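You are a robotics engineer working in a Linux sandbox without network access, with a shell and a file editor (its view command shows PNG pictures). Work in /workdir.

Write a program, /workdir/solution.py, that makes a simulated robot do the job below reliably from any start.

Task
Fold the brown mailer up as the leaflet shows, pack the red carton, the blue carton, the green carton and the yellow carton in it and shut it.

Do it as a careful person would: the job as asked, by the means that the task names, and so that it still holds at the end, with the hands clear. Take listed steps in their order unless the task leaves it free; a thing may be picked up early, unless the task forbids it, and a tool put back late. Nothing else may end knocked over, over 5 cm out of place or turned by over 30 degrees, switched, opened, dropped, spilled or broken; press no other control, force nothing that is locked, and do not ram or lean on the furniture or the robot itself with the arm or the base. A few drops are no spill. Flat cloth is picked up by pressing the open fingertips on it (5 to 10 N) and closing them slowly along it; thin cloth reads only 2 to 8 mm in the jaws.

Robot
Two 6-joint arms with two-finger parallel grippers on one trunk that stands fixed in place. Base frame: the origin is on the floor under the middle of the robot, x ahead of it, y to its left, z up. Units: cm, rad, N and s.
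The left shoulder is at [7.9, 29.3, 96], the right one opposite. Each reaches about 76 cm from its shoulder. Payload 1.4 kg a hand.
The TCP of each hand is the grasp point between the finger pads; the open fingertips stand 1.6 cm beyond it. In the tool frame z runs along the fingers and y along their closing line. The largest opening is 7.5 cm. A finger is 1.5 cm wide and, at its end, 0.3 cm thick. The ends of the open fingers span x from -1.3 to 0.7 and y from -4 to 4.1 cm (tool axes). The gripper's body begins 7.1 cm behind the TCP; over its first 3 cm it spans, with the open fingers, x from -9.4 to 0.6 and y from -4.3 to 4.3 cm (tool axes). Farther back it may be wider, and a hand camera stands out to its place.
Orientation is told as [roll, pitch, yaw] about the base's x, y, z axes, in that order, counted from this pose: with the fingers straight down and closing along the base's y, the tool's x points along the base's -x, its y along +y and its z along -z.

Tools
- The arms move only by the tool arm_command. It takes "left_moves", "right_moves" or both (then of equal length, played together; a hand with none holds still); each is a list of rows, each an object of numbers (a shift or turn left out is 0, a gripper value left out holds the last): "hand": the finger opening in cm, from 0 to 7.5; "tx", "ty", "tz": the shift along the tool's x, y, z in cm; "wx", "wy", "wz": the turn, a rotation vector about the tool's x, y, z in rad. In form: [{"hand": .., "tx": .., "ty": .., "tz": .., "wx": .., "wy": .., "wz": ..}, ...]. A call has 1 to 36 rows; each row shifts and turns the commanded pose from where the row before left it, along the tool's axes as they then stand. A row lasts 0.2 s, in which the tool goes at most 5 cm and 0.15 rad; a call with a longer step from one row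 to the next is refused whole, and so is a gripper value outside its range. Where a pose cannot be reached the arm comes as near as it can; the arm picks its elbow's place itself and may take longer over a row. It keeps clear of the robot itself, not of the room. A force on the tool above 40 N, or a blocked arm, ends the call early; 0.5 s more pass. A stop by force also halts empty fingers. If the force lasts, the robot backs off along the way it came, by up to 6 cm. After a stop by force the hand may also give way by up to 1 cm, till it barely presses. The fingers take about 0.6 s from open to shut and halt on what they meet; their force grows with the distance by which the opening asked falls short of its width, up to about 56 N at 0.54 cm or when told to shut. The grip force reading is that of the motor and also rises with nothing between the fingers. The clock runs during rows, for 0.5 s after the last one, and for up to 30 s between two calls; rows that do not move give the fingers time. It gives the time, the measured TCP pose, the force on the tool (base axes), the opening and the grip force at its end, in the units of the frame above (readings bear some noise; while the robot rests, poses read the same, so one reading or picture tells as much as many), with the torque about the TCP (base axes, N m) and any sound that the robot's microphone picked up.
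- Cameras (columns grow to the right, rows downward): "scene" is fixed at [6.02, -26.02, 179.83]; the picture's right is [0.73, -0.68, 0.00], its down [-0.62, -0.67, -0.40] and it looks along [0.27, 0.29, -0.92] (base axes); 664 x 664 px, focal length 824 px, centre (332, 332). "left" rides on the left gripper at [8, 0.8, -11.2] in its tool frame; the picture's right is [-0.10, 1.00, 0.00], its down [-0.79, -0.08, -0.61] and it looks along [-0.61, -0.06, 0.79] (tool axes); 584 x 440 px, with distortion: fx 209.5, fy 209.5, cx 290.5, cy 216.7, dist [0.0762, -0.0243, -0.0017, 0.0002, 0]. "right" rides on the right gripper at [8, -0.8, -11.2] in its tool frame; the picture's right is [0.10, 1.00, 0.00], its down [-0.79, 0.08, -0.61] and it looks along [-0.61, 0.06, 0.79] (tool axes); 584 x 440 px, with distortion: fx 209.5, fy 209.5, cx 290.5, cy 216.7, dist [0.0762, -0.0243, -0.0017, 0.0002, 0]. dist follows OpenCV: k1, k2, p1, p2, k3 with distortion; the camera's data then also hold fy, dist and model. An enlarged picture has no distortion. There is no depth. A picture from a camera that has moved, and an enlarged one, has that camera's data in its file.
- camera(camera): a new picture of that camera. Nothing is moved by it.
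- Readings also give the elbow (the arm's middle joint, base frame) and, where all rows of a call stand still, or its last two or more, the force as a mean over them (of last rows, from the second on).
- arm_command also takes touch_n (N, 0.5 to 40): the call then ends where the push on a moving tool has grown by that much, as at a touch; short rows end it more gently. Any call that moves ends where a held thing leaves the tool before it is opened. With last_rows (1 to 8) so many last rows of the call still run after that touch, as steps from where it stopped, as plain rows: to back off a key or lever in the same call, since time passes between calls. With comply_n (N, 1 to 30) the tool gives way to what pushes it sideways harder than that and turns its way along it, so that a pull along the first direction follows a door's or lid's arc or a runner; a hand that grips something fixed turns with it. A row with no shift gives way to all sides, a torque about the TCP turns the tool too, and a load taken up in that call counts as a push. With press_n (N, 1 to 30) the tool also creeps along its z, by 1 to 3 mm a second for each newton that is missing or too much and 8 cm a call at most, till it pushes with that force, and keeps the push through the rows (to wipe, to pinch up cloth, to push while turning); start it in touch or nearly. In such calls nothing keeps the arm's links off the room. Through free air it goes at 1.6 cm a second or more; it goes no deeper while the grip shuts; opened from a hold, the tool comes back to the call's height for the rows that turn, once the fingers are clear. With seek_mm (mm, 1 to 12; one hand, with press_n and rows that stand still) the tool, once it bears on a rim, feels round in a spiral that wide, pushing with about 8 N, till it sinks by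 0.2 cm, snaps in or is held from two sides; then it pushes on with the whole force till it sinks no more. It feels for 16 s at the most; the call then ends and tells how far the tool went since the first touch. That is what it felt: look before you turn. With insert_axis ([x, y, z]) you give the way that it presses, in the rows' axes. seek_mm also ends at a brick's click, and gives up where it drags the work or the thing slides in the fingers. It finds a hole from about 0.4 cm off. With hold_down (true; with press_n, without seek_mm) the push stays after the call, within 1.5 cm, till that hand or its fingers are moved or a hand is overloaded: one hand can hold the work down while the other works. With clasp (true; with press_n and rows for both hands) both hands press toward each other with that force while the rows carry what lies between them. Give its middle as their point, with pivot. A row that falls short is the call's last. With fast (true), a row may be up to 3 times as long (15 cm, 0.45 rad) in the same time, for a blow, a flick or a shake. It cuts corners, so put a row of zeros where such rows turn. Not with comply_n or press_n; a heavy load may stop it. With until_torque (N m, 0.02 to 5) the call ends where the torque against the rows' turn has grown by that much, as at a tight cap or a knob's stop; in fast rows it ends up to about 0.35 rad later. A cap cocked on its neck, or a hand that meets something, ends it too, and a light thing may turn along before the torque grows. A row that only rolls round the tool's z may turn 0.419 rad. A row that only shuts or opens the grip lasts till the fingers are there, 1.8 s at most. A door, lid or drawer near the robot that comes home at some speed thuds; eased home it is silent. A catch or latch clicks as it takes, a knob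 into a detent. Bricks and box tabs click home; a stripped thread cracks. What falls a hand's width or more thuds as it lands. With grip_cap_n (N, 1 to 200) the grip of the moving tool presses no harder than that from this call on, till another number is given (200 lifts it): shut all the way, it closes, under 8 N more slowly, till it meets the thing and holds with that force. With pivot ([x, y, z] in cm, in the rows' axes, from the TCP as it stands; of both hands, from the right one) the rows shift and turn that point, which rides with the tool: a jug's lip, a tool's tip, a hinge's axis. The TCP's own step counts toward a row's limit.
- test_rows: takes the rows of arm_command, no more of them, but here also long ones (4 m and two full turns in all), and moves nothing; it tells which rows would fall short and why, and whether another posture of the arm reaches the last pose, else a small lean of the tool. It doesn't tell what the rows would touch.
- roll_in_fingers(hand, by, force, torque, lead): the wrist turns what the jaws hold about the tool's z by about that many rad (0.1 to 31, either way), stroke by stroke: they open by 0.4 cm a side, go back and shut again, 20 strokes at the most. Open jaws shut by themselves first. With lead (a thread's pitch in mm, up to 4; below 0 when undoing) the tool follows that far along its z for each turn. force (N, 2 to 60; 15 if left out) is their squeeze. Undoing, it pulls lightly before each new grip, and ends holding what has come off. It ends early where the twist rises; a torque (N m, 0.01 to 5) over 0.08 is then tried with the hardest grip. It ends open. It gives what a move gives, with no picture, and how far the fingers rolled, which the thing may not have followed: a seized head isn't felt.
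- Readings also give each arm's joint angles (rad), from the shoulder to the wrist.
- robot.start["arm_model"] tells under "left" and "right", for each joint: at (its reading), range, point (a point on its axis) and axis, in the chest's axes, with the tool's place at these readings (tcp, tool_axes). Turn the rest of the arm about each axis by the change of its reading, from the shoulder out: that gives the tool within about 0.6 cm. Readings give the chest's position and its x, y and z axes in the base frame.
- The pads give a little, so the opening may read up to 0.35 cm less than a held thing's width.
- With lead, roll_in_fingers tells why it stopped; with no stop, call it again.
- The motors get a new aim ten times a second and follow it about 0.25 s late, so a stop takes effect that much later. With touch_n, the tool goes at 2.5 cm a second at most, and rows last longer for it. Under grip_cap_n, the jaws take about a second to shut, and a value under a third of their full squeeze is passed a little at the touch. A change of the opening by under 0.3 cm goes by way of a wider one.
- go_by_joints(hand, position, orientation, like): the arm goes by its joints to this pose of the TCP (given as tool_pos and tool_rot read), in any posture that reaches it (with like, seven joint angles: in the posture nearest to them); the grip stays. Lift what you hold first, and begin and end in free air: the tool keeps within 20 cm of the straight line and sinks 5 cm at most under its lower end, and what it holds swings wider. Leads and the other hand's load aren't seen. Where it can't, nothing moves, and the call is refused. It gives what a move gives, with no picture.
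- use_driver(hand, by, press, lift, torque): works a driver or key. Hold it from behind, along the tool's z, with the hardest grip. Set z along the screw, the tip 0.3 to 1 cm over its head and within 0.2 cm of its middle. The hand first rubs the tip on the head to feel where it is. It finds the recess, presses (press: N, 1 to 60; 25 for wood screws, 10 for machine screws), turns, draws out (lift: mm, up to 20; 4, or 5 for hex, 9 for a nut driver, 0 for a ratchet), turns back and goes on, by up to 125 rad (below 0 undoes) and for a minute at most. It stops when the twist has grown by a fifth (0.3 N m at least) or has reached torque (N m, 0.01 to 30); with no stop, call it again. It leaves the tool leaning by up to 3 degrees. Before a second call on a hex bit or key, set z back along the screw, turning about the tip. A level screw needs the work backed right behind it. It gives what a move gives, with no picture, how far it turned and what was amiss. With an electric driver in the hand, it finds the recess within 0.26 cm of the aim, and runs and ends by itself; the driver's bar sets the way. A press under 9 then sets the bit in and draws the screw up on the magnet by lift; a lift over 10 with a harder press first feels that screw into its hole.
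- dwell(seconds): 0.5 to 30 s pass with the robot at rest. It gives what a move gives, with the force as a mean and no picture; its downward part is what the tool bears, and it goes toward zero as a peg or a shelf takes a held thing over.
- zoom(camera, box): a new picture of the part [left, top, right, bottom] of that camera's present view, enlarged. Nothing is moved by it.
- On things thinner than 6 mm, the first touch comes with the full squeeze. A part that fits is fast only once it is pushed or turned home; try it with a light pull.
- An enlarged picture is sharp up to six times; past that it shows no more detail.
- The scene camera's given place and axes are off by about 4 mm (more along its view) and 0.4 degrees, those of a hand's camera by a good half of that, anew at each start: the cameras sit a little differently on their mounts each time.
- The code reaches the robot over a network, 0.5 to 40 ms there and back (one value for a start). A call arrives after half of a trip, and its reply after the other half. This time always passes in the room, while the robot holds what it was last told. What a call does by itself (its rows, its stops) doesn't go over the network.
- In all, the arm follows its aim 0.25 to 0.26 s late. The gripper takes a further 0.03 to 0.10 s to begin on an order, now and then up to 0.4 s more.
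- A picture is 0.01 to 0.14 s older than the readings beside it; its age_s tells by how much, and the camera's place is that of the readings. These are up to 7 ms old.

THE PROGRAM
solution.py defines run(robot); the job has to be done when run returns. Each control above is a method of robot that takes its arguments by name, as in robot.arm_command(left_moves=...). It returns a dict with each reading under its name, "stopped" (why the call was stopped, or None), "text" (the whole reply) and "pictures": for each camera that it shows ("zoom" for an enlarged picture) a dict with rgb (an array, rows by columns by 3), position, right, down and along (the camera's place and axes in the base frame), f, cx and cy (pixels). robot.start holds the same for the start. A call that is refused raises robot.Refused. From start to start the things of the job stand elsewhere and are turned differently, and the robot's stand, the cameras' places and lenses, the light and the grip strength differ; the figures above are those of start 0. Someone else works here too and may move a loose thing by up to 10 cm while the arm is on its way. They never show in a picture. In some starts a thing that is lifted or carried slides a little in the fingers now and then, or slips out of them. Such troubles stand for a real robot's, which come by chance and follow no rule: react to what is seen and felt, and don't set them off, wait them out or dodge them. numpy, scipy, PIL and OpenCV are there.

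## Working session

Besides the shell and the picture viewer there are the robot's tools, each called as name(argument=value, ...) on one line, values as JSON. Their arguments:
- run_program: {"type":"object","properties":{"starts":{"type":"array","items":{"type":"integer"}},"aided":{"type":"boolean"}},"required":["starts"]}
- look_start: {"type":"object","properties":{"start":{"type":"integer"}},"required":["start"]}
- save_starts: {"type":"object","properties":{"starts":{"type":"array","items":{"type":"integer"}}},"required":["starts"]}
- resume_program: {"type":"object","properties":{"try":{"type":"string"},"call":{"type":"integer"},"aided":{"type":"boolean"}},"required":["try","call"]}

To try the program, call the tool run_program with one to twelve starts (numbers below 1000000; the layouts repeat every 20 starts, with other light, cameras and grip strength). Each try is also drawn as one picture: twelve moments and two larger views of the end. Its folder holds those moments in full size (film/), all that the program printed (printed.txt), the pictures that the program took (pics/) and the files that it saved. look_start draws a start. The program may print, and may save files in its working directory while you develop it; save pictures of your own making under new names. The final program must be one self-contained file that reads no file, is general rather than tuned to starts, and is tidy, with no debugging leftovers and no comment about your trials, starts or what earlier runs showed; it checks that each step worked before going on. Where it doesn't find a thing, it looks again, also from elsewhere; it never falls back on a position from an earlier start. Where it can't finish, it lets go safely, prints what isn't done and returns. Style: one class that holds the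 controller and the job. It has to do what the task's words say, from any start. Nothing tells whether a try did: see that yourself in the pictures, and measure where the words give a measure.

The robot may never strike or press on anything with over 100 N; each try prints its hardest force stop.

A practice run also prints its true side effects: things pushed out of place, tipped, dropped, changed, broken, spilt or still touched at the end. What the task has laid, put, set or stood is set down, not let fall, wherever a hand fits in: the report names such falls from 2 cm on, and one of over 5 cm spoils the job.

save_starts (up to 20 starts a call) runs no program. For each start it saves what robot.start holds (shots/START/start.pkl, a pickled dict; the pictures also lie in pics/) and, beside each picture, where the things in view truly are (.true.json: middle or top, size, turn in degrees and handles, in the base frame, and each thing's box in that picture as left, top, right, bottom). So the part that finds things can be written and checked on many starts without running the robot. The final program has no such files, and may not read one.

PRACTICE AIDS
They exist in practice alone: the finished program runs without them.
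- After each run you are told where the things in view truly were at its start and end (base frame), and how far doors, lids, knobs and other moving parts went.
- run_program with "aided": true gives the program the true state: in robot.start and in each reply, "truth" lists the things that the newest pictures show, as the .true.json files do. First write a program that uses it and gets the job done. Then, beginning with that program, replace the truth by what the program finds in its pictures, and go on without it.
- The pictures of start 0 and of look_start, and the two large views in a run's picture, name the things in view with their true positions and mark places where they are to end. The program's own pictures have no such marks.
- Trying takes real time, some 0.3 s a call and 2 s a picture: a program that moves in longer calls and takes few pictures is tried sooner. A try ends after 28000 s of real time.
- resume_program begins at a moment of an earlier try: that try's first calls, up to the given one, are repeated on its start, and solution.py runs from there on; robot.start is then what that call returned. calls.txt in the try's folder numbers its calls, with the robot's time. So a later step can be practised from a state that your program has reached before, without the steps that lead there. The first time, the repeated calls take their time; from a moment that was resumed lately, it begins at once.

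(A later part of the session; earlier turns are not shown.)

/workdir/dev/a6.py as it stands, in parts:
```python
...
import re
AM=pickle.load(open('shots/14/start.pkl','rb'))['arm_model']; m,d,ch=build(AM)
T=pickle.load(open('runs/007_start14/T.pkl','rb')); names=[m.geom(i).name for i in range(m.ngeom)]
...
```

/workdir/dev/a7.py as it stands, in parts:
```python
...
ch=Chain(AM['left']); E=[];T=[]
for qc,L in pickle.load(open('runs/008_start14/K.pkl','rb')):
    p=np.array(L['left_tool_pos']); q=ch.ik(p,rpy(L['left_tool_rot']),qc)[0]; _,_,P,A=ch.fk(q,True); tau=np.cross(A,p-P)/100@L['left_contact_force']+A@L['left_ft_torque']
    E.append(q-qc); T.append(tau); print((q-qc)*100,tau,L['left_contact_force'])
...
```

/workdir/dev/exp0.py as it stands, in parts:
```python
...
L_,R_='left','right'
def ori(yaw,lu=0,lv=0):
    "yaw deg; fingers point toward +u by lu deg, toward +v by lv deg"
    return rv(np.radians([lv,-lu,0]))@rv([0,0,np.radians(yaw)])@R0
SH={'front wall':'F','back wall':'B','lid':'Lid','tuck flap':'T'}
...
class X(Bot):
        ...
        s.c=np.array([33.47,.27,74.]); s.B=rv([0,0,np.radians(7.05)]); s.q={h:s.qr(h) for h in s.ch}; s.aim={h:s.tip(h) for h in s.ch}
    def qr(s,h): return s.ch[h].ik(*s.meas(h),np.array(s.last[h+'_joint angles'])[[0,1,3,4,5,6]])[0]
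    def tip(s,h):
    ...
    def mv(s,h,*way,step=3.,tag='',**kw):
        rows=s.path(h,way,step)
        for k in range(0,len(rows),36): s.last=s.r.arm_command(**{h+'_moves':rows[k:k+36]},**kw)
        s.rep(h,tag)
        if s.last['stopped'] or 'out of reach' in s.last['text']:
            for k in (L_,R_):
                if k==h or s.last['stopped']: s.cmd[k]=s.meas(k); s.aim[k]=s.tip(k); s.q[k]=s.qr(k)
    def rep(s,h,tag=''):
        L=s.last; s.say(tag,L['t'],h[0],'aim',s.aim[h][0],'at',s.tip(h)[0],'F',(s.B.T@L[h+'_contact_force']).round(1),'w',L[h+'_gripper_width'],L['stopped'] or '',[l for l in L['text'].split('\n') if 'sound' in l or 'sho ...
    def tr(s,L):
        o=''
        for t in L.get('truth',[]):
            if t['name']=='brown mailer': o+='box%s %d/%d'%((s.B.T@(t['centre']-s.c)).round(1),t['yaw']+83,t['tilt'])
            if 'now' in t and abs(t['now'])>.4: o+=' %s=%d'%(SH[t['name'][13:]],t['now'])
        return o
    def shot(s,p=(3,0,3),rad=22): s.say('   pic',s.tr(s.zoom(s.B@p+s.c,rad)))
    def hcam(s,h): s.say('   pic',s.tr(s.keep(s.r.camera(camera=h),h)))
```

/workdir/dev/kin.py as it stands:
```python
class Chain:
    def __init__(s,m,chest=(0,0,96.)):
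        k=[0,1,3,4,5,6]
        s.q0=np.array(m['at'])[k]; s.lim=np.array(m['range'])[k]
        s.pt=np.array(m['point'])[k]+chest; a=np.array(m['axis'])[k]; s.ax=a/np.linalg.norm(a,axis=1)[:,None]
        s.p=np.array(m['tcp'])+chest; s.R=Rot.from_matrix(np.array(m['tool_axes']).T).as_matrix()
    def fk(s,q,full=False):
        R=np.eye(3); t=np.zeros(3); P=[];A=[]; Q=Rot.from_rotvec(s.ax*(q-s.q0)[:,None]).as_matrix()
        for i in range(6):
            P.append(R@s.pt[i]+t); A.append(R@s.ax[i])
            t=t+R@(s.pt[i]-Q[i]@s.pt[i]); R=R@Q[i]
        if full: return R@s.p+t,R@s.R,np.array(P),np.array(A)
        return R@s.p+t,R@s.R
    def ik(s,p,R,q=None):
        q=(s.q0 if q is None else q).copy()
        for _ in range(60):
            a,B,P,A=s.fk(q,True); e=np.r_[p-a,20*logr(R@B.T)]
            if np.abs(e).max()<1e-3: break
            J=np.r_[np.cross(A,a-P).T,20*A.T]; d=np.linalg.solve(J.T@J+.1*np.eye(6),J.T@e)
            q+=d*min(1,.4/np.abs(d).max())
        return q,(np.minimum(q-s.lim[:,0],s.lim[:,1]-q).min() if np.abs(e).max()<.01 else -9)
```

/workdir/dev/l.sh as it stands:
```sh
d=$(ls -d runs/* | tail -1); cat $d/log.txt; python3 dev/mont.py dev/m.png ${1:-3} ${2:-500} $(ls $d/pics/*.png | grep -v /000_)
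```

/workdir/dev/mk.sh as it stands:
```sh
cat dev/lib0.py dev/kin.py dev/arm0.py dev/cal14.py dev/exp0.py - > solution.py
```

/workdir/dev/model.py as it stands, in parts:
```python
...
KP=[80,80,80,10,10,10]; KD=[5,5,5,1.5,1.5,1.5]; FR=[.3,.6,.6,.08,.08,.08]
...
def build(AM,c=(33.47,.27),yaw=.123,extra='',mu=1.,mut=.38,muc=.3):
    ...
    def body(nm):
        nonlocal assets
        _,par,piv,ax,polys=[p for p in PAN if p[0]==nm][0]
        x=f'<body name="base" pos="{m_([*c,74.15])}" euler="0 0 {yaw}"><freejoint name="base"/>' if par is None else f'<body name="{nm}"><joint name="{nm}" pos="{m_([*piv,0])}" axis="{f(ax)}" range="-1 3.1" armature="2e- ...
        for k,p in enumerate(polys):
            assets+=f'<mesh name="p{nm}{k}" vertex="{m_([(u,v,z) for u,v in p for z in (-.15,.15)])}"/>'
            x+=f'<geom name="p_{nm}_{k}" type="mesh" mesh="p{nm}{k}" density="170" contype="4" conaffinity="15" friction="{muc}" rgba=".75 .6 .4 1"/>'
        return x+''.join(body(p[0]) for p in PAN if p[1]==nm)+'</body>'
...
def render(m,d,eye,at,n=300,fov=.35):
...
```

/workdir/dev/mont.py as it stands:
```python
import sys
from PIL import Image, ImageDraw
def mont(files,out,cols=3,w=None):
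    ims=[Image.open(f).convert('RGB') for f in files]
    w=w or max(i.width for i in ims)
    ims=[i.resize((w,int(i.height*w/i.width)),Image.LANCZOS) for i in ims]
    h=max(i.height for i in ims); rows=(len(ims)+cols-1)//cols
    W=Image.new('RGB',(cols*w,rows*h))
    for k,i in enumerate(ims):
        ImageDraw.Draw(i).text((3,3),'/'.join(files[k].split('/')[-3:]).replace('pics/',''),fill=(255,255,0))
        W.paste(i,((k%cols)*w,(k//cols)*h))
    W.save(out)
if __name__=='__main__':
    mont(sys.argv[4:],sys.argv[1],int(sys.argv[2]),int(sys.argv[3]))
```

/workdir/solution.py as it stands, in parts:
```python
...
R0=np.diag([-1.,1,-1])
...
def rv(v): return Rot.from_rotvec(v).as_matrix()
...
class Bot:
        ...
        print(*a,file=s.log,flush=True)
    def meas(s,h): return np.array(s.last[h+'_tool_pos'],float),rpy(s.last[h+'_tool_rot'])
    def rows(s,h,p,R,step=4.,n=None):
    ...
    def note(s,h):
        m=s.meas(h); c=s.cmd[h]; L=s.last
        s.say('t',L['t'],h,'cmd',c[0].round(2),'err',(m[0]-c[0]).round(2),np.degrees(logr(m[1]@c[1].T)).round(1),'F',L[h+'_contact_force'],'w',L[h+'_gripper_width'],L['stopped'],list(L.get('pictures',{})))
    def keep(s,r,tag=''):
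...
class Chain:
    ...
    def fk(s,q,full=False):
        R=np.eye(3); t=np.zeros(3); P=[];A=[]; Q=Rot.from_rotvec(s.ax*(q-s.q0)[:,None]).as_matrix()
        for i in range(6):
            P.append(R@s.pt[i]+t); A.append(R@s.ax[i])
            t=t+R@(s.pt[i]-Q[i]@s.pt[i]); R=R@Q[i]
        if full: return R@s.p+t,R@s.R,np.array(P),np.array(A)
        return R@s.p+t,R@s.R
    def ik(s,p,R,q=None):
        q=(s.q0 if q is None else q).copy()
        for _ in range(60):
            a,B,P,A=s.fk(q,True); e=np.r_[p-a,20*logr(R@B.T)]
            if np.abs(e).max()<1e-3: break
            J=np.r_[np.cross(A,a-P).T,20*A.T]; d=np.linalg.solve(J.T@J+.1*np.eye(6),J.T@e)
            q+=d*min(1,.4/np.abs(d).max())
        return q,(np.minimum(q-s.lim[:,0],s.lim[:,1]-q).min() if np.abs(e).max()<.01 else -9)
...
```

```bash
cd /workdir; export OMP_NUM_THREADS=1; sed -i 's/^KP=.*/KP=[250,380,250,12,10,10]; KD=[14,20,14,1.5,1.5,1.5]; FR=[.4,1.,.8,.09,.08,.08]/' dev/model.py
cat > dev/sim.py <<'E'
from model import *
exec(open('/workdir/dev/exp0.py').read().split('class X')[0]); LONG={v:k for k,v in SH.items()}
HL=dict(F=17,B=17,Lid=15.4,T=14.5,**{s+k:v for s in 'LR' for k,v in dict(fe=5,be=5,o=10.3,t=9.7,i=9.7,w=9).items()})
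exec(open('/workdir/dev/hinge.py').read())
class Sim:
    class Refused(Exception): pass
    def __init__(s,start=14,c=(33.47,.27),yaw=.123,**kw):
        S=pickle.load(open(f'/workdir/shots/{start}/start.pkl','rb')); s.m,s.d,s.ch=build(S['arm_model'],c,yaw,**kw); m,d=s.m,s.d
        s.q={h:s.ch[h].q0.copy() for h in s.ch}; s.cmd={h:s.ch[h].fk(s.q[h]) for h in s.ch}; s.g={h:7.5 for h in s.ch}; s.gc=dict(s.g); d.qpos[[6,7,14,15]]=.0375
        s.hn=list(HL); s.hq=[m.joint(n).qposadr[0] for n in s.hn]; s.hv=[m.joint(n).dofadr[0] for n in s.hn]; s.hinge=Hinge(s); s.frames=[]; s.bad={}; s.names=[m.geom(i).name for i in range(m.ngeom)]
        s.advance(s.q,.2); s.start=dict(S,**s.read()); s.start['pictures']=S['pictures']
    def advance(s,q,T):
        n=max(1,int(round(T/.01))); d=s.d
        for k in range(1,n+1):
            for h,o in (('left',0),('right',7)):
                d.ctrl[o:o+6]=s.q[h]+(q[h]-s.q[h])*k/n; s.gc[h]+=np.clip(s.g[h]-s.gc[h],-.125,.125); d.ctrl[o+6]=(s.gc[h]-(.25 if s.gc[h]==0 else 0))/200
            mujoco.mj_step(s.m,d,10); s.hinge.step(.01)
            if k%10==0:
                for a,b in d.contact.geom:
                    a,b=sorted((s.names[a],s.names[b]))
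                    if (a[:2]=='l_' and b[:2]=='r_') or a=='beam' or any(x[:2] in('l_','r_') and x[2:4] not in('f1','f-') for x in (a,b)): s.bad[(a,b)]=1
        s.q=dict(q)
    def read(s):
        d=s.d; r=dict(t=round(d.time,1),stopped=None,text='',pictures={})
        for h,o in (('left',0),('right',8)):
            q=d.qpos[o:o+6].copy(); p,R,P,A=s.ch[h].fk(q,True); J=np.r_[np.cross(A,p-P).T/100,A.T]; W=np.linalg.solve(J.T,(q-s.q[h])*KP)
            r.update({h+'_tool_pos':p.round(2).tolist(),h+'_tool_rot':Rot.from_matrix(R@R0).as_euler('xyz').round(3).tolist(),h+'_joint angles':np.insert(q,2,0).tolist(),h+'_gripper_width':round((d.qpos[o+6]+d.qpos[o+7])*100,2),h+'_contact_force':W[:3].round(1).tolist(),h+'_ft_torque':W[3:].tolist()})
        b=d.body('base'); M=b.xmat.reshape(3,3)
        r['truth']=[dict(name='brown mailer',centre=b.xpos*100,yaw=np.degrees(np.arctan2(M[1,0],M[0,0]))-90,tilt=np.degrees(np.arccos(min(1,M[2,2]))))]+[dict(name='brown mailer '+LONG[n],now=np.degrees(d.qpos[i])) for n,i in zip(s.hn,s.hq)]
        if s.bad: r['text']='sound HIT '+str(list(s.bad)); s.bad={}
        return r
    def arm_command(s,left_moves=(),right_moves=(),**kw):
        M=dict(left=left_moves,right=right_moves)
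        for k in range(max(map(len,M.values()))):
            q=dict(s.q)
            for h in M:
                if not M[h]: continue
                r=M[h][k]; p,R=s.cmd[h]; s.cmd[h]=(p+R@[r.get(a,0) for a in('tx','ty','tz')],R@rv([r.get(a,0) for a in('wx','wy','wz')])); q[h],mg=s.ch[h].ik(*s.cmd[h],s.q[h]); s.g[h]=r.get('hand',s.g[h])
            s.advance(q,.2)
        s.advance(s.q,.5); return s.read()
    def dwell(s,seconds): s.advance(s.q,seconds); return s.read()
    def snap(s,tag=''):
        c=s.d.body('base').xpos*100+[0,0,4]; im=np.vstack([render(s.m,s.d,c+e,c,260,.33) for e in ([-45,18,35],[-8,60,14])]); cv2.putText(im,'%.0f %s'%(s.d.time,tag),(3,12),0,.45,(0,255,255)); s.frames.append(im)
    def zoom(s,**k): s.snap(); return s.read()
    camera=zoom
    def film(s,out='/workdir/dev/s.png',cols=6):
        F=s.frames+[s.frames[0]*0]*(-len(s.frames)%min(cols,len(s.frames))); cv2.imwrite(out,np.vstack([np.hstack(F[i:i+cols]) for i in range(0,len(F),cols)]))
E
cat > dev/hinge.py <<'E'
class Hinge:
    def __init__(h,s):
        h.s=s; L=np.array([HL[n] for n in s.hn])/100; j=[s.m.joint(n).id for n in s.hn]; s.m.jnt_stiffness[j]=.3*L; s.m.dof_damping[s.hv]=.01*L
    def step(h,dt):
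        s=h.s; q=s.d.qpos[s.hq]; s.m.qpos_spring[s.hq]=np.clip(s.m.qpos_spring[s.hq],.75*q-.2,q+.2)
E
cat > dev/dry.py <<'E'
import runpy,os,sys
from sim import *
r=Sim(); os.chdir('/tmp'); G=runpy.run_path('/workdir/solution.py')
for v in G['CAL'].values(): v[:]=[0]*24
G['run'](r)
if r.frames: r.film()
os.system('cat log.txt' if len(sys.argv)>1 else 'grep -E "LIMIT|HIT" log.txt|head -8')
E
cat >> dev/exp0.py <<'E'
def arc(h0,out,r,a):
    a=np.radians(a); return np.array(h0,float)+r*np.cos(a)*np.array(out)+[0,0,r*np.sin(a)]
E
sh dev/mk.sh <<'E'
def run(robot):
    b=X(robot)
    b.mv(R_,([3,-12,15],ori(70,0,10),0),([2,-5,2],)); b.mv(R_,([2,-5,-.9],),step=.5,tag='hold')
    for name,O,H,out,Lf in (('ear',ori(0,0,-10),[-7.5,8.5,.15],[0,1,0],4.72),('wall',ori(-90,0,-15),[-5.15,5,.15],[-1,0,0],5.47)):
        A=lambda r,a:(arc(H,out,r,a)+.2*np.array(out),)
        b.mv(L_,([-2,14,15],O,0),([-3,10,8],),(A(Lf+.8,0)[0]+[0,0,1],))
        b.mv(L_,(A(Lf+.6,0)[0]-[0,0,.15],),step=.5,tag='down')
        b.mv(L_,A(Lf-1.3,0),step=.4,tag='push')
        for a in (15,30,50): b.mv(L_,A(Lf-1.3,a),step=.4,tag='arc')
        b.mv(L_,A(Lf+2,55),step=1,tag='release')
        for a1 in (60,90,120,150,150,170):
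            b.mv(L_,A(Lf+1.5,45),A(Lf+1,3))
            b.mv(L_,A(Lf-1.2,3),*[A(Lf-1.2,a) for a in np.linspace(15,a1,6)],step=.6,tag='fold%d'%a1)
            if a1==120: b.last=robot.dwell(seconds=10); b.rep(L_,'held'); b.hcam(L_)
            b.mv(L_,A(Lf-1,a1-25),A(Lf+2,a1-40),step=1,tag='release')
        b.last=robot.dwell(seconds=20); b.rep(L_,'wait')
    b.shot()
E
time python3 dev/dry.py v | grep -v '^ [0-9]' | cut -c1-180; grep -E "HIT|LIMIT" /tmp/log.txt | head -3
```

```text
hold 6.0 r aim [ 2.  -5.  -0.9] at [ 1.89 -5.05  0.36] F [-6.5 -4.8 25.5] w -0.1   box[0.  0.  0.2] 0/0
down 11.8 l aim [-7.5  14.02  0.  ] at [-7.49 14.01  0.12] F [1.7 0.8 4.8] w -0.09   box[ 0.  -0.   0.2] 0/0
push 13.3 l aim [-7.5  12.12  0.15] at [-7.62 13.36  0.02] F [-2.5  9.   6.4] w -0.1   box[ 0.  -0.   0.2] 0/0
arc 14.4 l aim [-7.5  12.    1.04] at [-7.7  13.25  0.71] F [ 0.5  4.3 -4.3] w -0.1   box[ 0.  -0.   0.2] 0/0 Lfe=7
arc 15.5 l aim [-7.5  11.66  1.86] at [-7.78 13.03  1.54] F [ 0.9  4.5 -3.7] w -0.1   box[-0.  -0.1  0.2] 0/0 Lfe=18
arc 16.6 l aim [-7.5  10.9   2.77] at [-7.88 12.59  2.44] F [ 1.1  5.  -2.2] w -0.1   box[-0.  -0.1  0.2] 0/0 Lfe=29
release 17.9 l aim [-7.5  12.55  5.65] at [-7.28 12.47  5.58] F [ 2.2 -4.1 -2.9] w -0.09   box[-0.  -0.1  0.2] 0/0 Lfe=20
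fold60 21.7 l aim [-7.5  10.46  3.2 ] at [-7.41 10.67  3.04] F [ 0.5  1.8 -4.1] w -0.09   box[-0.  -0.1  0.2] 0/0 Lfe=64
release 23.4 l aim [-7.5  15.01  2.45] at [-7.49 15.1   2.42] F [ 4.2 -5.1 -2.5] w -0.09   box[-0.  -0.1  0.2] 0/0 Lfe=37
fold90 28.2 l aim [-7.5   8.7   3.67] at [-7.45  8.65  3.71] F [-3.5  5.9  1.6] w -0.09   box[-0.  -0.1  0.2] 0/0 Lfe=90
release 29.9 l aim [-7.5  13.02  5.3 ] at [-7.21 12.88  5.26] F [ 3.9 -5.4 -2.3] w -0.09   box[-0.  -0.1  0.2] 0/0 Lfe=55
fold120 35.7 l aim [-7.5   6.94  3.2 ] at [-7.54  7.04  3.23] F [-3.1  5.9  2.1] w -0.09   box[ 0.  -0.1  0.2] 0/0 Lfe=117
held 45.7 l aim [-7.5   6.94  3.2 ] at [-7.52  7.03  3.22] F [-2.3  4.6  1.7] w -0.1   box[ 0.  -0.1  0.2] 0/0 Lfe=117
   pic box[ 0.  -0.1  0.2] 0/0 Lfe=117
release 47.4 l aim [-7.5   9.87  6.77] at [-7.26  9.71  6.72] F [ 2.8 -4.9 -2.1] w -0.09   box[ 0.  -0.1  0.2] 0/0 Lfe=76
fold150 53.4 l aim [-7.5   5.65  1.91] at [-7.57  6.65  1.95] F [-3.5 10.5  9.4] w -0.09  ["sound HIT [('l_rail', 'r_rail')]"] box[ 0.  -0.2  0.1] 0/0 Lfe=136
release 55.1 l aim [-7.5   6.4   6.46] at [-7.31  6.46  6.31] F [ 0.5  0.9 -3.9] w -0.09   box[ 0.  -0.2  0.2] 0/0 Lfe=90
fold150 61.3 l aim [-7.5   5.65  1.91] at [-7.63  6.58  1.95] F [-3.6  9.7  8.2] w -0.09  ["sound HIT [('l_rail', 'r_rail')]"] box[ 0.1 -0.3  0.1] 0/0 Lfe=136
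release 63.0 l aim [-7.5   6.4   6.46] at [-7.31  6.46  6.31] F [ 0.5  0.9 -3.9] w -0.09   box[ 0.1 -0.3  0.2] 0/0 Lfe=90
fold170 70.2 l aim [-7.5   5.23  0.76] at [-7.66  6.42  0.67] F [-3.6  9.2  6.1] w -0.09  ["sound HIT [('l_rail', 'r_rail')]"] box[ 0.1 -0.5  0.2] 0/0 Lfe=166
release 71.9 l aim [-7.5   4.38  5.3 ] at [-7.31  4.47  5.13] F [ 0.5  1.5 -3.7] w -0.09  ["sound HIT [('l_rail', 'r_rail')]"] box[ 0.1 -0.5  0.2] 0/0 Lfe=114
wait 91.9 l aim [-7.5   4.38  5.3 ] at [-7.32  4.41  5.2 ] F [ 0.9  0.6 -2.4] w -0.09   box[ 0.1 -0.5  0.2] 0/0 Lfe=114
down 97.9 l aim [-11.42   5.     0.  ] at [-11.43   5.11   0.15] F [-1.2 -0.5  6.4] w -0.09   box[ 0.2 -0.5  0.2] 0/0 Lfe=114
push 99.4 l aim [-9.52  5.    0.15] at [-10.73   5.18   0.17] F [-6.9  4.1  3.8] w -0.1   box[ 0.2 -0.5  0.2] 0/0 Lfe=114
arc 100.5 l aim [-9.38  5.    1.23] at [-10.57   5.22   1.07] F [-4.2  0.1 -3.8] w -0.1   box[ 0.2 -0.5  0.1] 0/0 F=9 Lfe=113
arc 101.6 l aim [-8.96  5.    2.23] at [-10.24   5.25   2.08] F [-4.1 -0.1 -3.3] w -0.1   box[ 0.3 -0.4  0.2] 0/0 F=19 Lfe=113 Rfe=0
arc 102.9 l aim [-8.03  5.    3.34] at [-9.6   5.27  3.22] F [-4.6 -0.4 -1.9] w -0.1   box[ 0.3 -0.4  0.2] 0/0 F=32 Lfe=113 Rfe=0
release 104.2 l aim [-9.63  5.    6.27] at [-9.66  4.91  6.16] F [ 1.4  0.6 -4. ] w -0.09   box[ 0.3 -0.4  0.2] 0/0 F=15 Lfe=113 Rfe=0
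fold60 109.0 l aim [-7.49  5.    3.85] at [-8.12  4.99  3.78] F [-2.6 -0.4 -1.5] w -0.1   box[ 0.4 -0.4  0.2] 0/0 F=58 Lfe=113 Lw=0 Rfe=0
release 110.7 l aim [-12.37   5.     2.7 ] at [-11.13   5.11   2.92] F [10.9 -3.6  4.3] w -0.09  ["sound HIT [('beam', 'l_rail')]"] box[ 0.4 -0.4  0.2] 0/0 F=31 Lfe=113 Rfe=0
fold90 115.7 l aim [-5.35  5.    4.42] at [-5.47  4.84  4.47] F [-5.3  3.9  1.3] w -0.1   box[ 0.4 -0.3  0.1] 0/0 F=87 Lfe=113
release 117.4 l aim [-10.15   5.     5.87] at [-10.06   4.69   5.9 ] F [ 4.5 -5.1 -1.7] w -0.09   box[ 0.4 -0.3  0.2] 0/0 F=53 Lfe=113 Rfe=0
fold120 123.2 l aim [-3.22  5.    3.85] at [-5.05  4.94  4.04] F [-16.5   2.4   8.3] w -0.1  ["sound HIT [('l_m5', 'r_fore')]"] box[ 0.5 -0.3  0.2] -1/0 F=92 Lfe=113
held 133.2 l aim [-3.22  5.    3.85] at [-4.15  5.14  3.87] F [-13.7   0.6   3.4] w -0.1  ["sound HIT [('l_m5', 'r_fore')]"] box[ 1.2 -0.1  0.2] -4/0 F=91 Lfe=113
   pic box[ 1.2 -0.1  0.2] -4/0 F=91 Lfe=113
release 134.9 l aim [-6.65  5.    7.51] at [-6.63  4.86  7.42] F [ 2.1 -0.5 -3.2] w -0.09  ["sound HIT [('l_m5', 'r_fore')]"] box[ 1.2 -0.   0.1] -4/0 F=56 Lfe=113 Rfe=0
fold150 141.9 l aim [-1.65  5.    2.28] at [-4.13  4.55  3.28] F [-39.7  13.3  32.3] w -0.1  ["sound HIT [('l_m5', 'r_fore'), ('l_m5', 'r_m6')]"] box[ 1.3 -0.   0.1] -5/0 F=92 Lfe=
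release 143.6 l aim [-2.8   5.    7.17] at [-5.19  7.87  6.46] F [ -5.6   5.6 -11. ] w -0.09  ["sound HIT [('l_m5', 'r_m6'), ('l_m5', 'r_fore')]"] box[1.4 0.  0.2] -5/0 F=57 Lfe=11
fold150 150.8 l aim [-1.65  5.    2.28] at [-3.89  4.5   3.28] F [-40.2  13.5  32.1] w -0.1  ["sound HIT [('l_m5', 'r_fore'), ('l_m5', 'r_m6')]"] box[1.5 0.  0.1] -6/0 F=92 Lfe=113
release 152.5 l aim [-2.8   5.    7.17] at [-5.19  7.88  6.46] F [ -5.5   5.6 -10.9] w -0.09  ["sound HIT [('l_m5', 'r_m6'), ('l_m5', 'r_fore')]"] box[1.5 0.1 0.2] -6/0 F=57 Lfe=11
fold170 159.7 l aim [-1.14  5.    0.89] at [-3.86  4.03  2.79] F [-50.1  21.   56.6] w -0.11  ["sound HIT [('l_m5', 'r_fore'), ('l_m5', 'r_m6')]"] box[1.7 0.  0.1] -6/0 F=92 Lfe=11
release 161.4 l aim [-0.55  5.    5.87] at [-5.07  8.68  5.1 ] F [-29.   -0.1 -12.3] w -0.09  ["sound HIT [('l_m5', 'r_m6'), ('l_m5', 'r_fore')]"] box[1.8 0.  0.2] -7/0 F=57 Lfe=11
wait 181.4 l aim [-0.55  5.    5.87] at [-4.97  8.72  5.12] F [-28.2   1.6 -11.6] w -0.09  ["sound HIT [('l_m5', 'r_fore')]"] box[ 1.8 -0.   0.2] -6/0 F=57 Lfe=113 Rfe=0
   pic box[ 1.8 -0.   0.2] -6/0 F=57 Lfe=113 Rfe=0
fold150 53.4 l aim [-7.5   5.65  1.91] at [-7.57  6.65  1.95] F [-3.5 10.5  9.4] w -0.09  ["sound HIT [('l_rail', 'r_rail')]"] box[ 0.  -0.2  0.1] 0/0 Lfe=136
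fold150 61.3 l aim [-7.5   5.65  1.91] at [-7.63  6.58  1.95] F [-3.6  9.7  8.2] w -0.09  ["sound HIT [('l_rail', 'r_rail')]"] box[ 0.1 -0.3  0.1] 0/0 Lfe=136
fold170 70.2 l aim [-7.5   5.23  0.76] at [-7.66  6.42  0.67] F [-3.6  9.2  6.1] w -0.09  ["sound HIT [('l_rail', 'r_rail')]"] box[ 0.1 -0.5  0.2] 0/0 Lfe=166
real	1m1.462s
user	1m1.201s
sys	0m0.093s
```

```bash
cd /workdir; export OMP_NUM_THREADS=1; sed -i 's/ori(70,0,10),0),(\[2,-5,2\],)); b.mv(R_,(\[2,-5,-.9\]/ori(20,0,30),0),([2,-7,2],)); b.mv(R_,([2,-7.5,-1.2]/; s/ori(-90,0,-15)/ori(-90,0,-25)/' solution.py; python3 dev/dry.py
```

```text
 97.0 l aim [-11.62   5.     1.15] at [-11.17   5.12   1.25] F [3.1 0.5 5.2] w -0.09  ["sound HIT [('beam', 'l_rail')]"] box[-0.2 -0.5  0.2] 2/0 Lfe=115
 105.5 l aim [-11.81   5.     0.49] at [-11.11   4.82   0.69] F [ 3.9 -0.1  5.9] w -0.09  ["sound HIT [('beam', 'l_rail')]"] box[ 0.5 -0.5  0.2] -1/0 F=12 Lfe=115 Lw=0 Rfe=0
release 110.9 l aim [-12.37   5.     2.7 ] at [-10.8    5.03   2.94] F [9.9 0.9 5.2] w -0.09  ["sound HIT [('beam', 'l_rail')]"] box[ 0.6 -0.5  0.2] -1/0 F=24 Lfe=115 Rfe=0
 112.2 l aim [-11.81   5.     0.49] at [-11.1    4.88   0.68] F [4.  0.1 5.9] w -0.09  ["sound HIT [('beam', 'l_rail')]"] box[ 0.6 -0.6  0.1] -1/0 F=24 Lfe=115 Rfe=0
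 118.7 l aim [-11.81   5.     0.49] at [-11.12   4.82   0.69] F [ 3.9 -0.1  5.9] w -0.09  ["sound HIT [('beam', 'l_rail')]"] box[ 0.6 -0.7  0.2] -1/0 F=50 Lfe=115 Rfe=0
 136.4 l aim [-11.81   5.     0.49] at [-11.12   4.82   0.69] F [ 3.9 -0.1  5.9] w -0.09  ["sound HIT [('beam', 'l_rail')]"] box[ 1.2 -0.8  0.2] -5/0 F=56 Lfe=115 Rfe=0
 145.3 l aim [-11.81   5.     0.49] at [-11.12   4.82   0.69] F [ 3.9 -0.1  5.9] w -0.09  ["sound HIT [('beam', 'l_rail')]"] box[ 1.6 -0.8  0.2] -7/0 F=57 Lfe=115 Rfe=0
 154.2 l aim [-11.81   5.     0.49] at [-11.12   4.82   0.69] F [ 3.9 -0.1  5.9] w -0.09  ["sound HIT [('beam', 'l_rail')]"] box[ 1.8 -0.9  0.2] -8/0 F=57 Lfe=115 Rfe=0
```

```bash
cd /workdir; export OMP_NUM_THREADS=1; sed -i 's/ori(-90,0,-25)/ori(-90,-12,-25)/' solution.py; python3 dev/dry.py
```

```text
(no output)
```

run_program(starts=[14], aided=true)

```text
start 14: the program ran to its end; ended at 186 s after 59 calls; force stops 0; side effects: mailer is still touched; picture: runs/009_start14/film.png
truly, at the start (base frame, cm): brown mailer middle [33.5, 0.3, 74.1], turned -83.0 degrees; red carton middle [50.5, 20.3, 75.0], turned -134.0 degrees; brown mailer inside top [33.9, 0.3, 74.3], turned -83.0 degrees; blue carton middle [49.8, -21.6, 75.0], turned 89.0 degrees; green carton middle [58.0, 20.4, 75.0], turned 83.0 degrees; yellow carton middle [55.6, -16.1, 75.0], turned -110.0 degrees; brown mailer right inner wall middle [35.6, -17.3, 74.1], turned to -0.0 degrees (shut 90.0, open 0.0); brown mailer left inner wall middle [31.3, 17.8, 74.1], turned to -0.0 degrees (shut 90.0, open 0.0); brown mailer right wall top middle [35.3, -14.3, 74.1], turned to -0.0 degrees (shut 90.0, open 0.0); brown mailer right front ear middle [27.1,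 -11.3, 74.1], turned to -0.0 degrees (shut 90.0, open 0.0); brown mailer left wall top middle [31.7, 14.8, 74.1], turned to -0.0 degrees (shut 90.0, open 0.0); brown mailer right outer wall middle [34.9, -11.3, 74.1], turned to -0.0 degrees (shut 90.0, open 0.0)
truly, at the end (base frame, cm): brown mailer middle [33.8, 1.0, 74.1], turned -86.0 degrees; red carton middle [50.5, 20.3, 75.0], turned -134.0 degrees; brown mailer inside top [34.2, 1.1, 74.3], turned -86.0 degrees; blue carton middle [49.8, -21.6, 75.0], turned 89.0 degrees; green carton middle [58.0, 20.4, 75.0], turned 83.0 degrees; yellow carton middle [55.6, -16.1, 75.0], turned -110.0 degrees; brown mailer right outer wall middle [34.6, -10.5, 74.2], turned to 0.1 degrees (shut 90.0, open 0.0); brown mailer right back ear middle [42.3, -9.1, 74.2], turned to 0.1 degrees (shut 90.0, open 0.0); brown mailer right wall top middle [34.8, -13.6, 74.2], turned to -0.0 degrees (shut 90.0, open 0.0); brown mailer left outer wall middle [32.9, 12.6, 74.2], turned to -0.0 degrees (shut 90.0, open 0.0); brown mailer right inner wall middle [35.1, -16.6, 74.2], turned to -0.0 degrees (shut 90.0, open 0.0); brown mailer right front ear middle [26.8, -10.2, 74.2], turned to 0.0 degrees (shut 90.0, open 0.0); brown mailer back wall middle [41.7, 1.6, 74.1], turned to 0.0 degrees (shut 90.0, open 0.0); brown mailer front wall middle [25.9, 0.5, 74.2], turned to 0.0 degrees (shut 90.0, open 0.0); brown mailer left front ear middle [25.3, 11.2, 74.2], turned to 0.7 degrees (shut 90.0, open 0.0); brown mailer left wall top middle [32.7, 15.7, 74.2], turned to -0.0 degrees (shut 90.0, open 0.0)
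truly, parts that move: brown mailer right inner wall turns from 90 (shut) to 0 (open) degrees: -0 at the start, -0 to -0 on the way, -0 at the end; brown mailer left inner wall turns from 90 (shut) to 0 (open) degrees: -0 at the start, -0 to -0 on the way, -0 at the end; brown mailer right wall top turns from 90 (shut) to 0 (open) degrees: -0 at the start, -0 to -0 on the way, -0 at the end; brown mailer right front ear turns from 90 (shut) to 0 (open) degrees: -0 at the start, -0 to -0 on the way, 0 at the end; brown mailer left wall top turns from 90 (shut) to 0 (open) degrees: -0 at the start, -0 to -0 on the way, -0 at the end; brown mailer right outer wall turns from 90 (shut) to 0 (open) degrees: -0 at the start, -0 to 0.1 on the way, 0.1 at the end; brown mailer right back ear turns from 90 (shut) to 0 (open) degrees: 0 at the start, 0 to 0.1 on the way, 0.1 at the end; brown mailer back wall turns from 90 (shut) to 0 (open) degrees: -0 at the start, -0 to -0 on the way, 0 at the end
```

```bash
cd /workdir; sh dev/l.sh | grep -vE '^ [0-9].*w [0-9.]*   box' | sed 's/ w [0-9.]* //' | cut -c1-170
```

```text
hold 6.1 r aim [ 2.  -7.5 -1.2] at [ 1.67 -7.15  0.1 ] F [-1.9 -6.9 19.7]  box[0.  0.  0.1] 0/0
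down 12.0 l aim [-7.5  14.02  0.  ] at [-7.65 14.18  0.08] F [0.4 0.9 2.1]  box[0.  0.  0.1] 0/0
push 13.6 l aim [-7.5  12.12  0.15] at [-7.84 13.46  0.04] F [-0.5  5.7  5.3]  box[0.  0.  0.1] 0/0
arc 14.7 l aim [-7.5  12.    1.04] at [-7.55 12.48  0.84] F [ 0.6  0.2 -1.9]  box[-0.1  0.   0.1] 0/0 Lfe=1
arc 15.8 l aim [-7.5  11.66  1.86] at [-7.29 11.85  1.67] F [ 1.2  0.2 -2.4]  box[-0.1  0.   0.1] 0/0 Lfe=1
arc 17.0 l aim [-7.5  10.9   2.77] at [-7.39 11.01  2.53] F [ 1.1  1.1 -2.1]  box[-0.1  0.   0.1] 0/0 Lfe=1
release 18.3 l aim [-7.5  12.55  5.65] at [-7.24 12.45  5.56] F [ 1.7 -1.8 -1.7]  box[-0.1  0.   0.1] 0/0 Lfe=1
fold60 22.2 l aim [-7.5  10.46  3.2 ] at [-7.4  10.59  2.99] F [ 0.2  0.6 -2.7]  box[-0.1  0.   0.1] 0/0 Lfe=1
release 24.0 l aim [-7.5  15.01  2.45] at [-7.59 15.18  2.37] F [ 0.6 -2.5 -0.5]  box[-0.1  0.1  0.1] 0/0 Lfe=1
fold90 28.9 l aim [-7.5   8.7   3.67] at [-7.5   8.67  3.74] F [-1.2  4.   1.3]  box[-0.1  0.1  0.1] 0/0 Lfe=1
release 30.6 l aim [-7.5  13.02  5.3 ] at [-7.21 12.94  5.17] F [ 2.7 -3.6 -1.5]  box[-0.1  0.1  0.1] 0/0 Lfe=1
fold120 36.5 l aim [-7.5   6.94  3.2 ] at [-7.58  6.97  3.28] F [-1.4  3.2  0.1]  box[-0.1  0.1  0.1] 0/0 Lfe=1
held 47.0 l aim [-7.5   6.94  3.2 ] at [-7.59  6.93  3.26] F [-0.2  0.9  0.2]  box[-0.   0.2  0.1] 0/0 Lfe=1
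   pic box[-0.   0.2  0.1] 0/0 Lfe=1
release 48.8 l aim [-7.5   9.87  6.77] at [-7.31  9.61  6.63] F [ 1.2 -2.  -1.1]  box[-0.   0.2  0.1] 0/0 Lfe=1
fold150 54.9 l aim [-7.5   5.65  1.91] at [-7.65  5.93  1.95] F [-1.2  2.5  0.1]  box[-0.   0.2  0.1] 0/0 Lfe=1
release 56.7 l aim [-7.5   6.4   6.46] at [-7.33  6.23  6.25] F [ 0.5 -0.7 -2.5]  box[-0.   0.2  0.1] 0/0 Lfe=1
fold150 63.1 l aim [-7.5   5.65  1.91] at [-7.61  5.85  2.04] F [-1.3  2.7  1.6]  box[-0.   0.2  0.1] 0/0 Lfe=1
release 64.8 l aim [-7.5   6.4   6.46] at [-7.31  6.24  6.38] F [-0.1 -0.5 -1.9]  box[-0.   0.2  0.1] 0/0 Lfe=1
fold170 72.1 l aim [-7.5   5.23  0.76] at [-7.49  5.32  0.84] F [-0.5  2.8  1.6]  box[-0.   0.3  0.1] 0/0 Lfe=0
release 73.9 l aim [-7.5   4.38  5.3 ] at [-7.4   4.28  5.1 ] F [ 0.8  0.2 -2.6]  box[-0.   0.3  0.1] 0/0 Lfe=0
wait 94.4 l aim [-7.5   4.38  5.3 ] at [-7.47  4.27  5.27] F [-0.1 -0.4 -1.7]  box[-0.1  0.3  0.1] 0/0 Lfe=0
down 100.5 l aim [-11.42   5.     0.  ] at [-11.39   5.     0.1 ] F [-0.7  1.2  1.4]  box[-0.1  0.3  0.1] 0/0 Lfe=0
push 102.0 l aim [-9.52  5.    0.15] at [-10.28   5.51   0.3 ] F [-5.6  3.3  2. ]  box[0.3 0.6 0.1] -2/0 F=0 Lfe=0
arc 103.2 l aim [-9.38  5.    1.23] at [-9.5   4.94  1.19] F [-0.4  0.3 -1.5]  box[0.4 0.6 0.1] -3/0 Lfe=0
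arc 104.3 l aim [-8.96  5.    2.23] at [-8.88  4.9   2.12] F [-0.6 -0.2 -3.2]  box[0.4 0.6 0.1] -3/0 Lfe=0
arc 105.7 l aim [-8.03  5.    3.34] at [-7.87  4.97  3.18] F [ 0.3 -0.4 -2.3]  box[0.4 0.6 0.1] -3/0 Lfe=0
release 107.0 l aim [-9.63  5.    6.27] at [-9.31  4.76  6.25] F [ 1.8 -1.5 -1.8]  box[0.4 0.6 0.1] -3/0 Lfe=0
fold60 111.9 l aim [-7.49  5.    3.85] at [-7.26  5.    3.55] F [-0.3 -1.3 -2.6]  box[0.4 0.6 0.1] -3/0 Lfe=0
release 113.7 l aim [-12.37   5.     2.7 ] at [-12.48   5.13   2.68] F [ 2.2 -2.7 -0.7]  box[0.4 0.6 0.1] -3/0 Lfe=0
fold90 118.7 l aim [-5.35  5.    4.42] at [-5.02  4.98  4.35] F [-3.6  1.   1.5]  box[0.4 0.6 0.1] -3/0 Lfe=0
release 120.5 l aim [-10.15   5.     5.87] at [-10.06   5.05   5.81] F [ 2.7 -1.2 -1.8]  box[0.4 0.6 0.1] -3/0 Lfe=0
fold120 126.4 l aim [-3.22  5.    3.85] at [-2.95  4.91  3.95] F [-2.8  2.1  0.7]  box[0.4 0.7 0.1] -3/0 Lfe=0
held 136.9 l aim [-3.22  5.    3.85] at [-2.95  4.93  3.95] F [-1.4 -0.2  0.8]  box[0.4 0.7 0.1] -3/0 Lfe=0
   pic box[0.4 0.7 0.1] -3/0 Lfe=0
release 138.7 l aim [-6.65  5.    7.51] at [-6.42  4.65  7.39] F [ 1.7 -2.5 -0.6]  box[0.4 0.7 0.1] -3/0 Lfe=0
fold150 145.8 l aim [-1.65  5.    2.28] at [-1.5   5.15  2.3 ] F [-4.   1.4  0.5]  box[0.4 0.7 0.1] -3/0 Lfe=0
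release 147.6 l aim [-2.8   5.    7.17] at [-2.34  4.91  6.87] F [ 0.2  0.1 -2.8]  box[0.4 0.7 0.1] -3/0 Lfe=0
fold150 154.8 l aim [-1.65  5.    2.28] at [-1.42  5.09  2.28] F [-3.6  2.4  2. ]  box[0.4 0.7 0.1] -3/0 Lfe=0
release 156.6 l aim [-2.8   5.    7.17] at [-2.38  4.86  6.85] F [ 0.8  0.5 -2.2]  box[0.4 0.7 0.1] -3/0 Lfe=0
fold170 163.9 l aim [-1.14  5.    0.89] at [-1.06  5.26  0.89] F [-2.9  1.8  2.5]  box[0.4 0.7 0.1] -3/0 Lfe=0
release 165.7 l aim [-0.55  5.    5.87] at [-0.21  4.94  5.54] F [-0.8 -2.1 -2.1]  box[0.4 0.7 0.1] -3/0 Lfe=0
wait 186.2 l aim [-0.55  5.    5.87] at [-0.25  5.02  5.73] F [ 0.2 -1.3 -1.7]  box[0.4 0.7 0.1] -3/0 Lfe=0
   pic box[0.4 0.7 0.1] -3/0 Lfe=0
```

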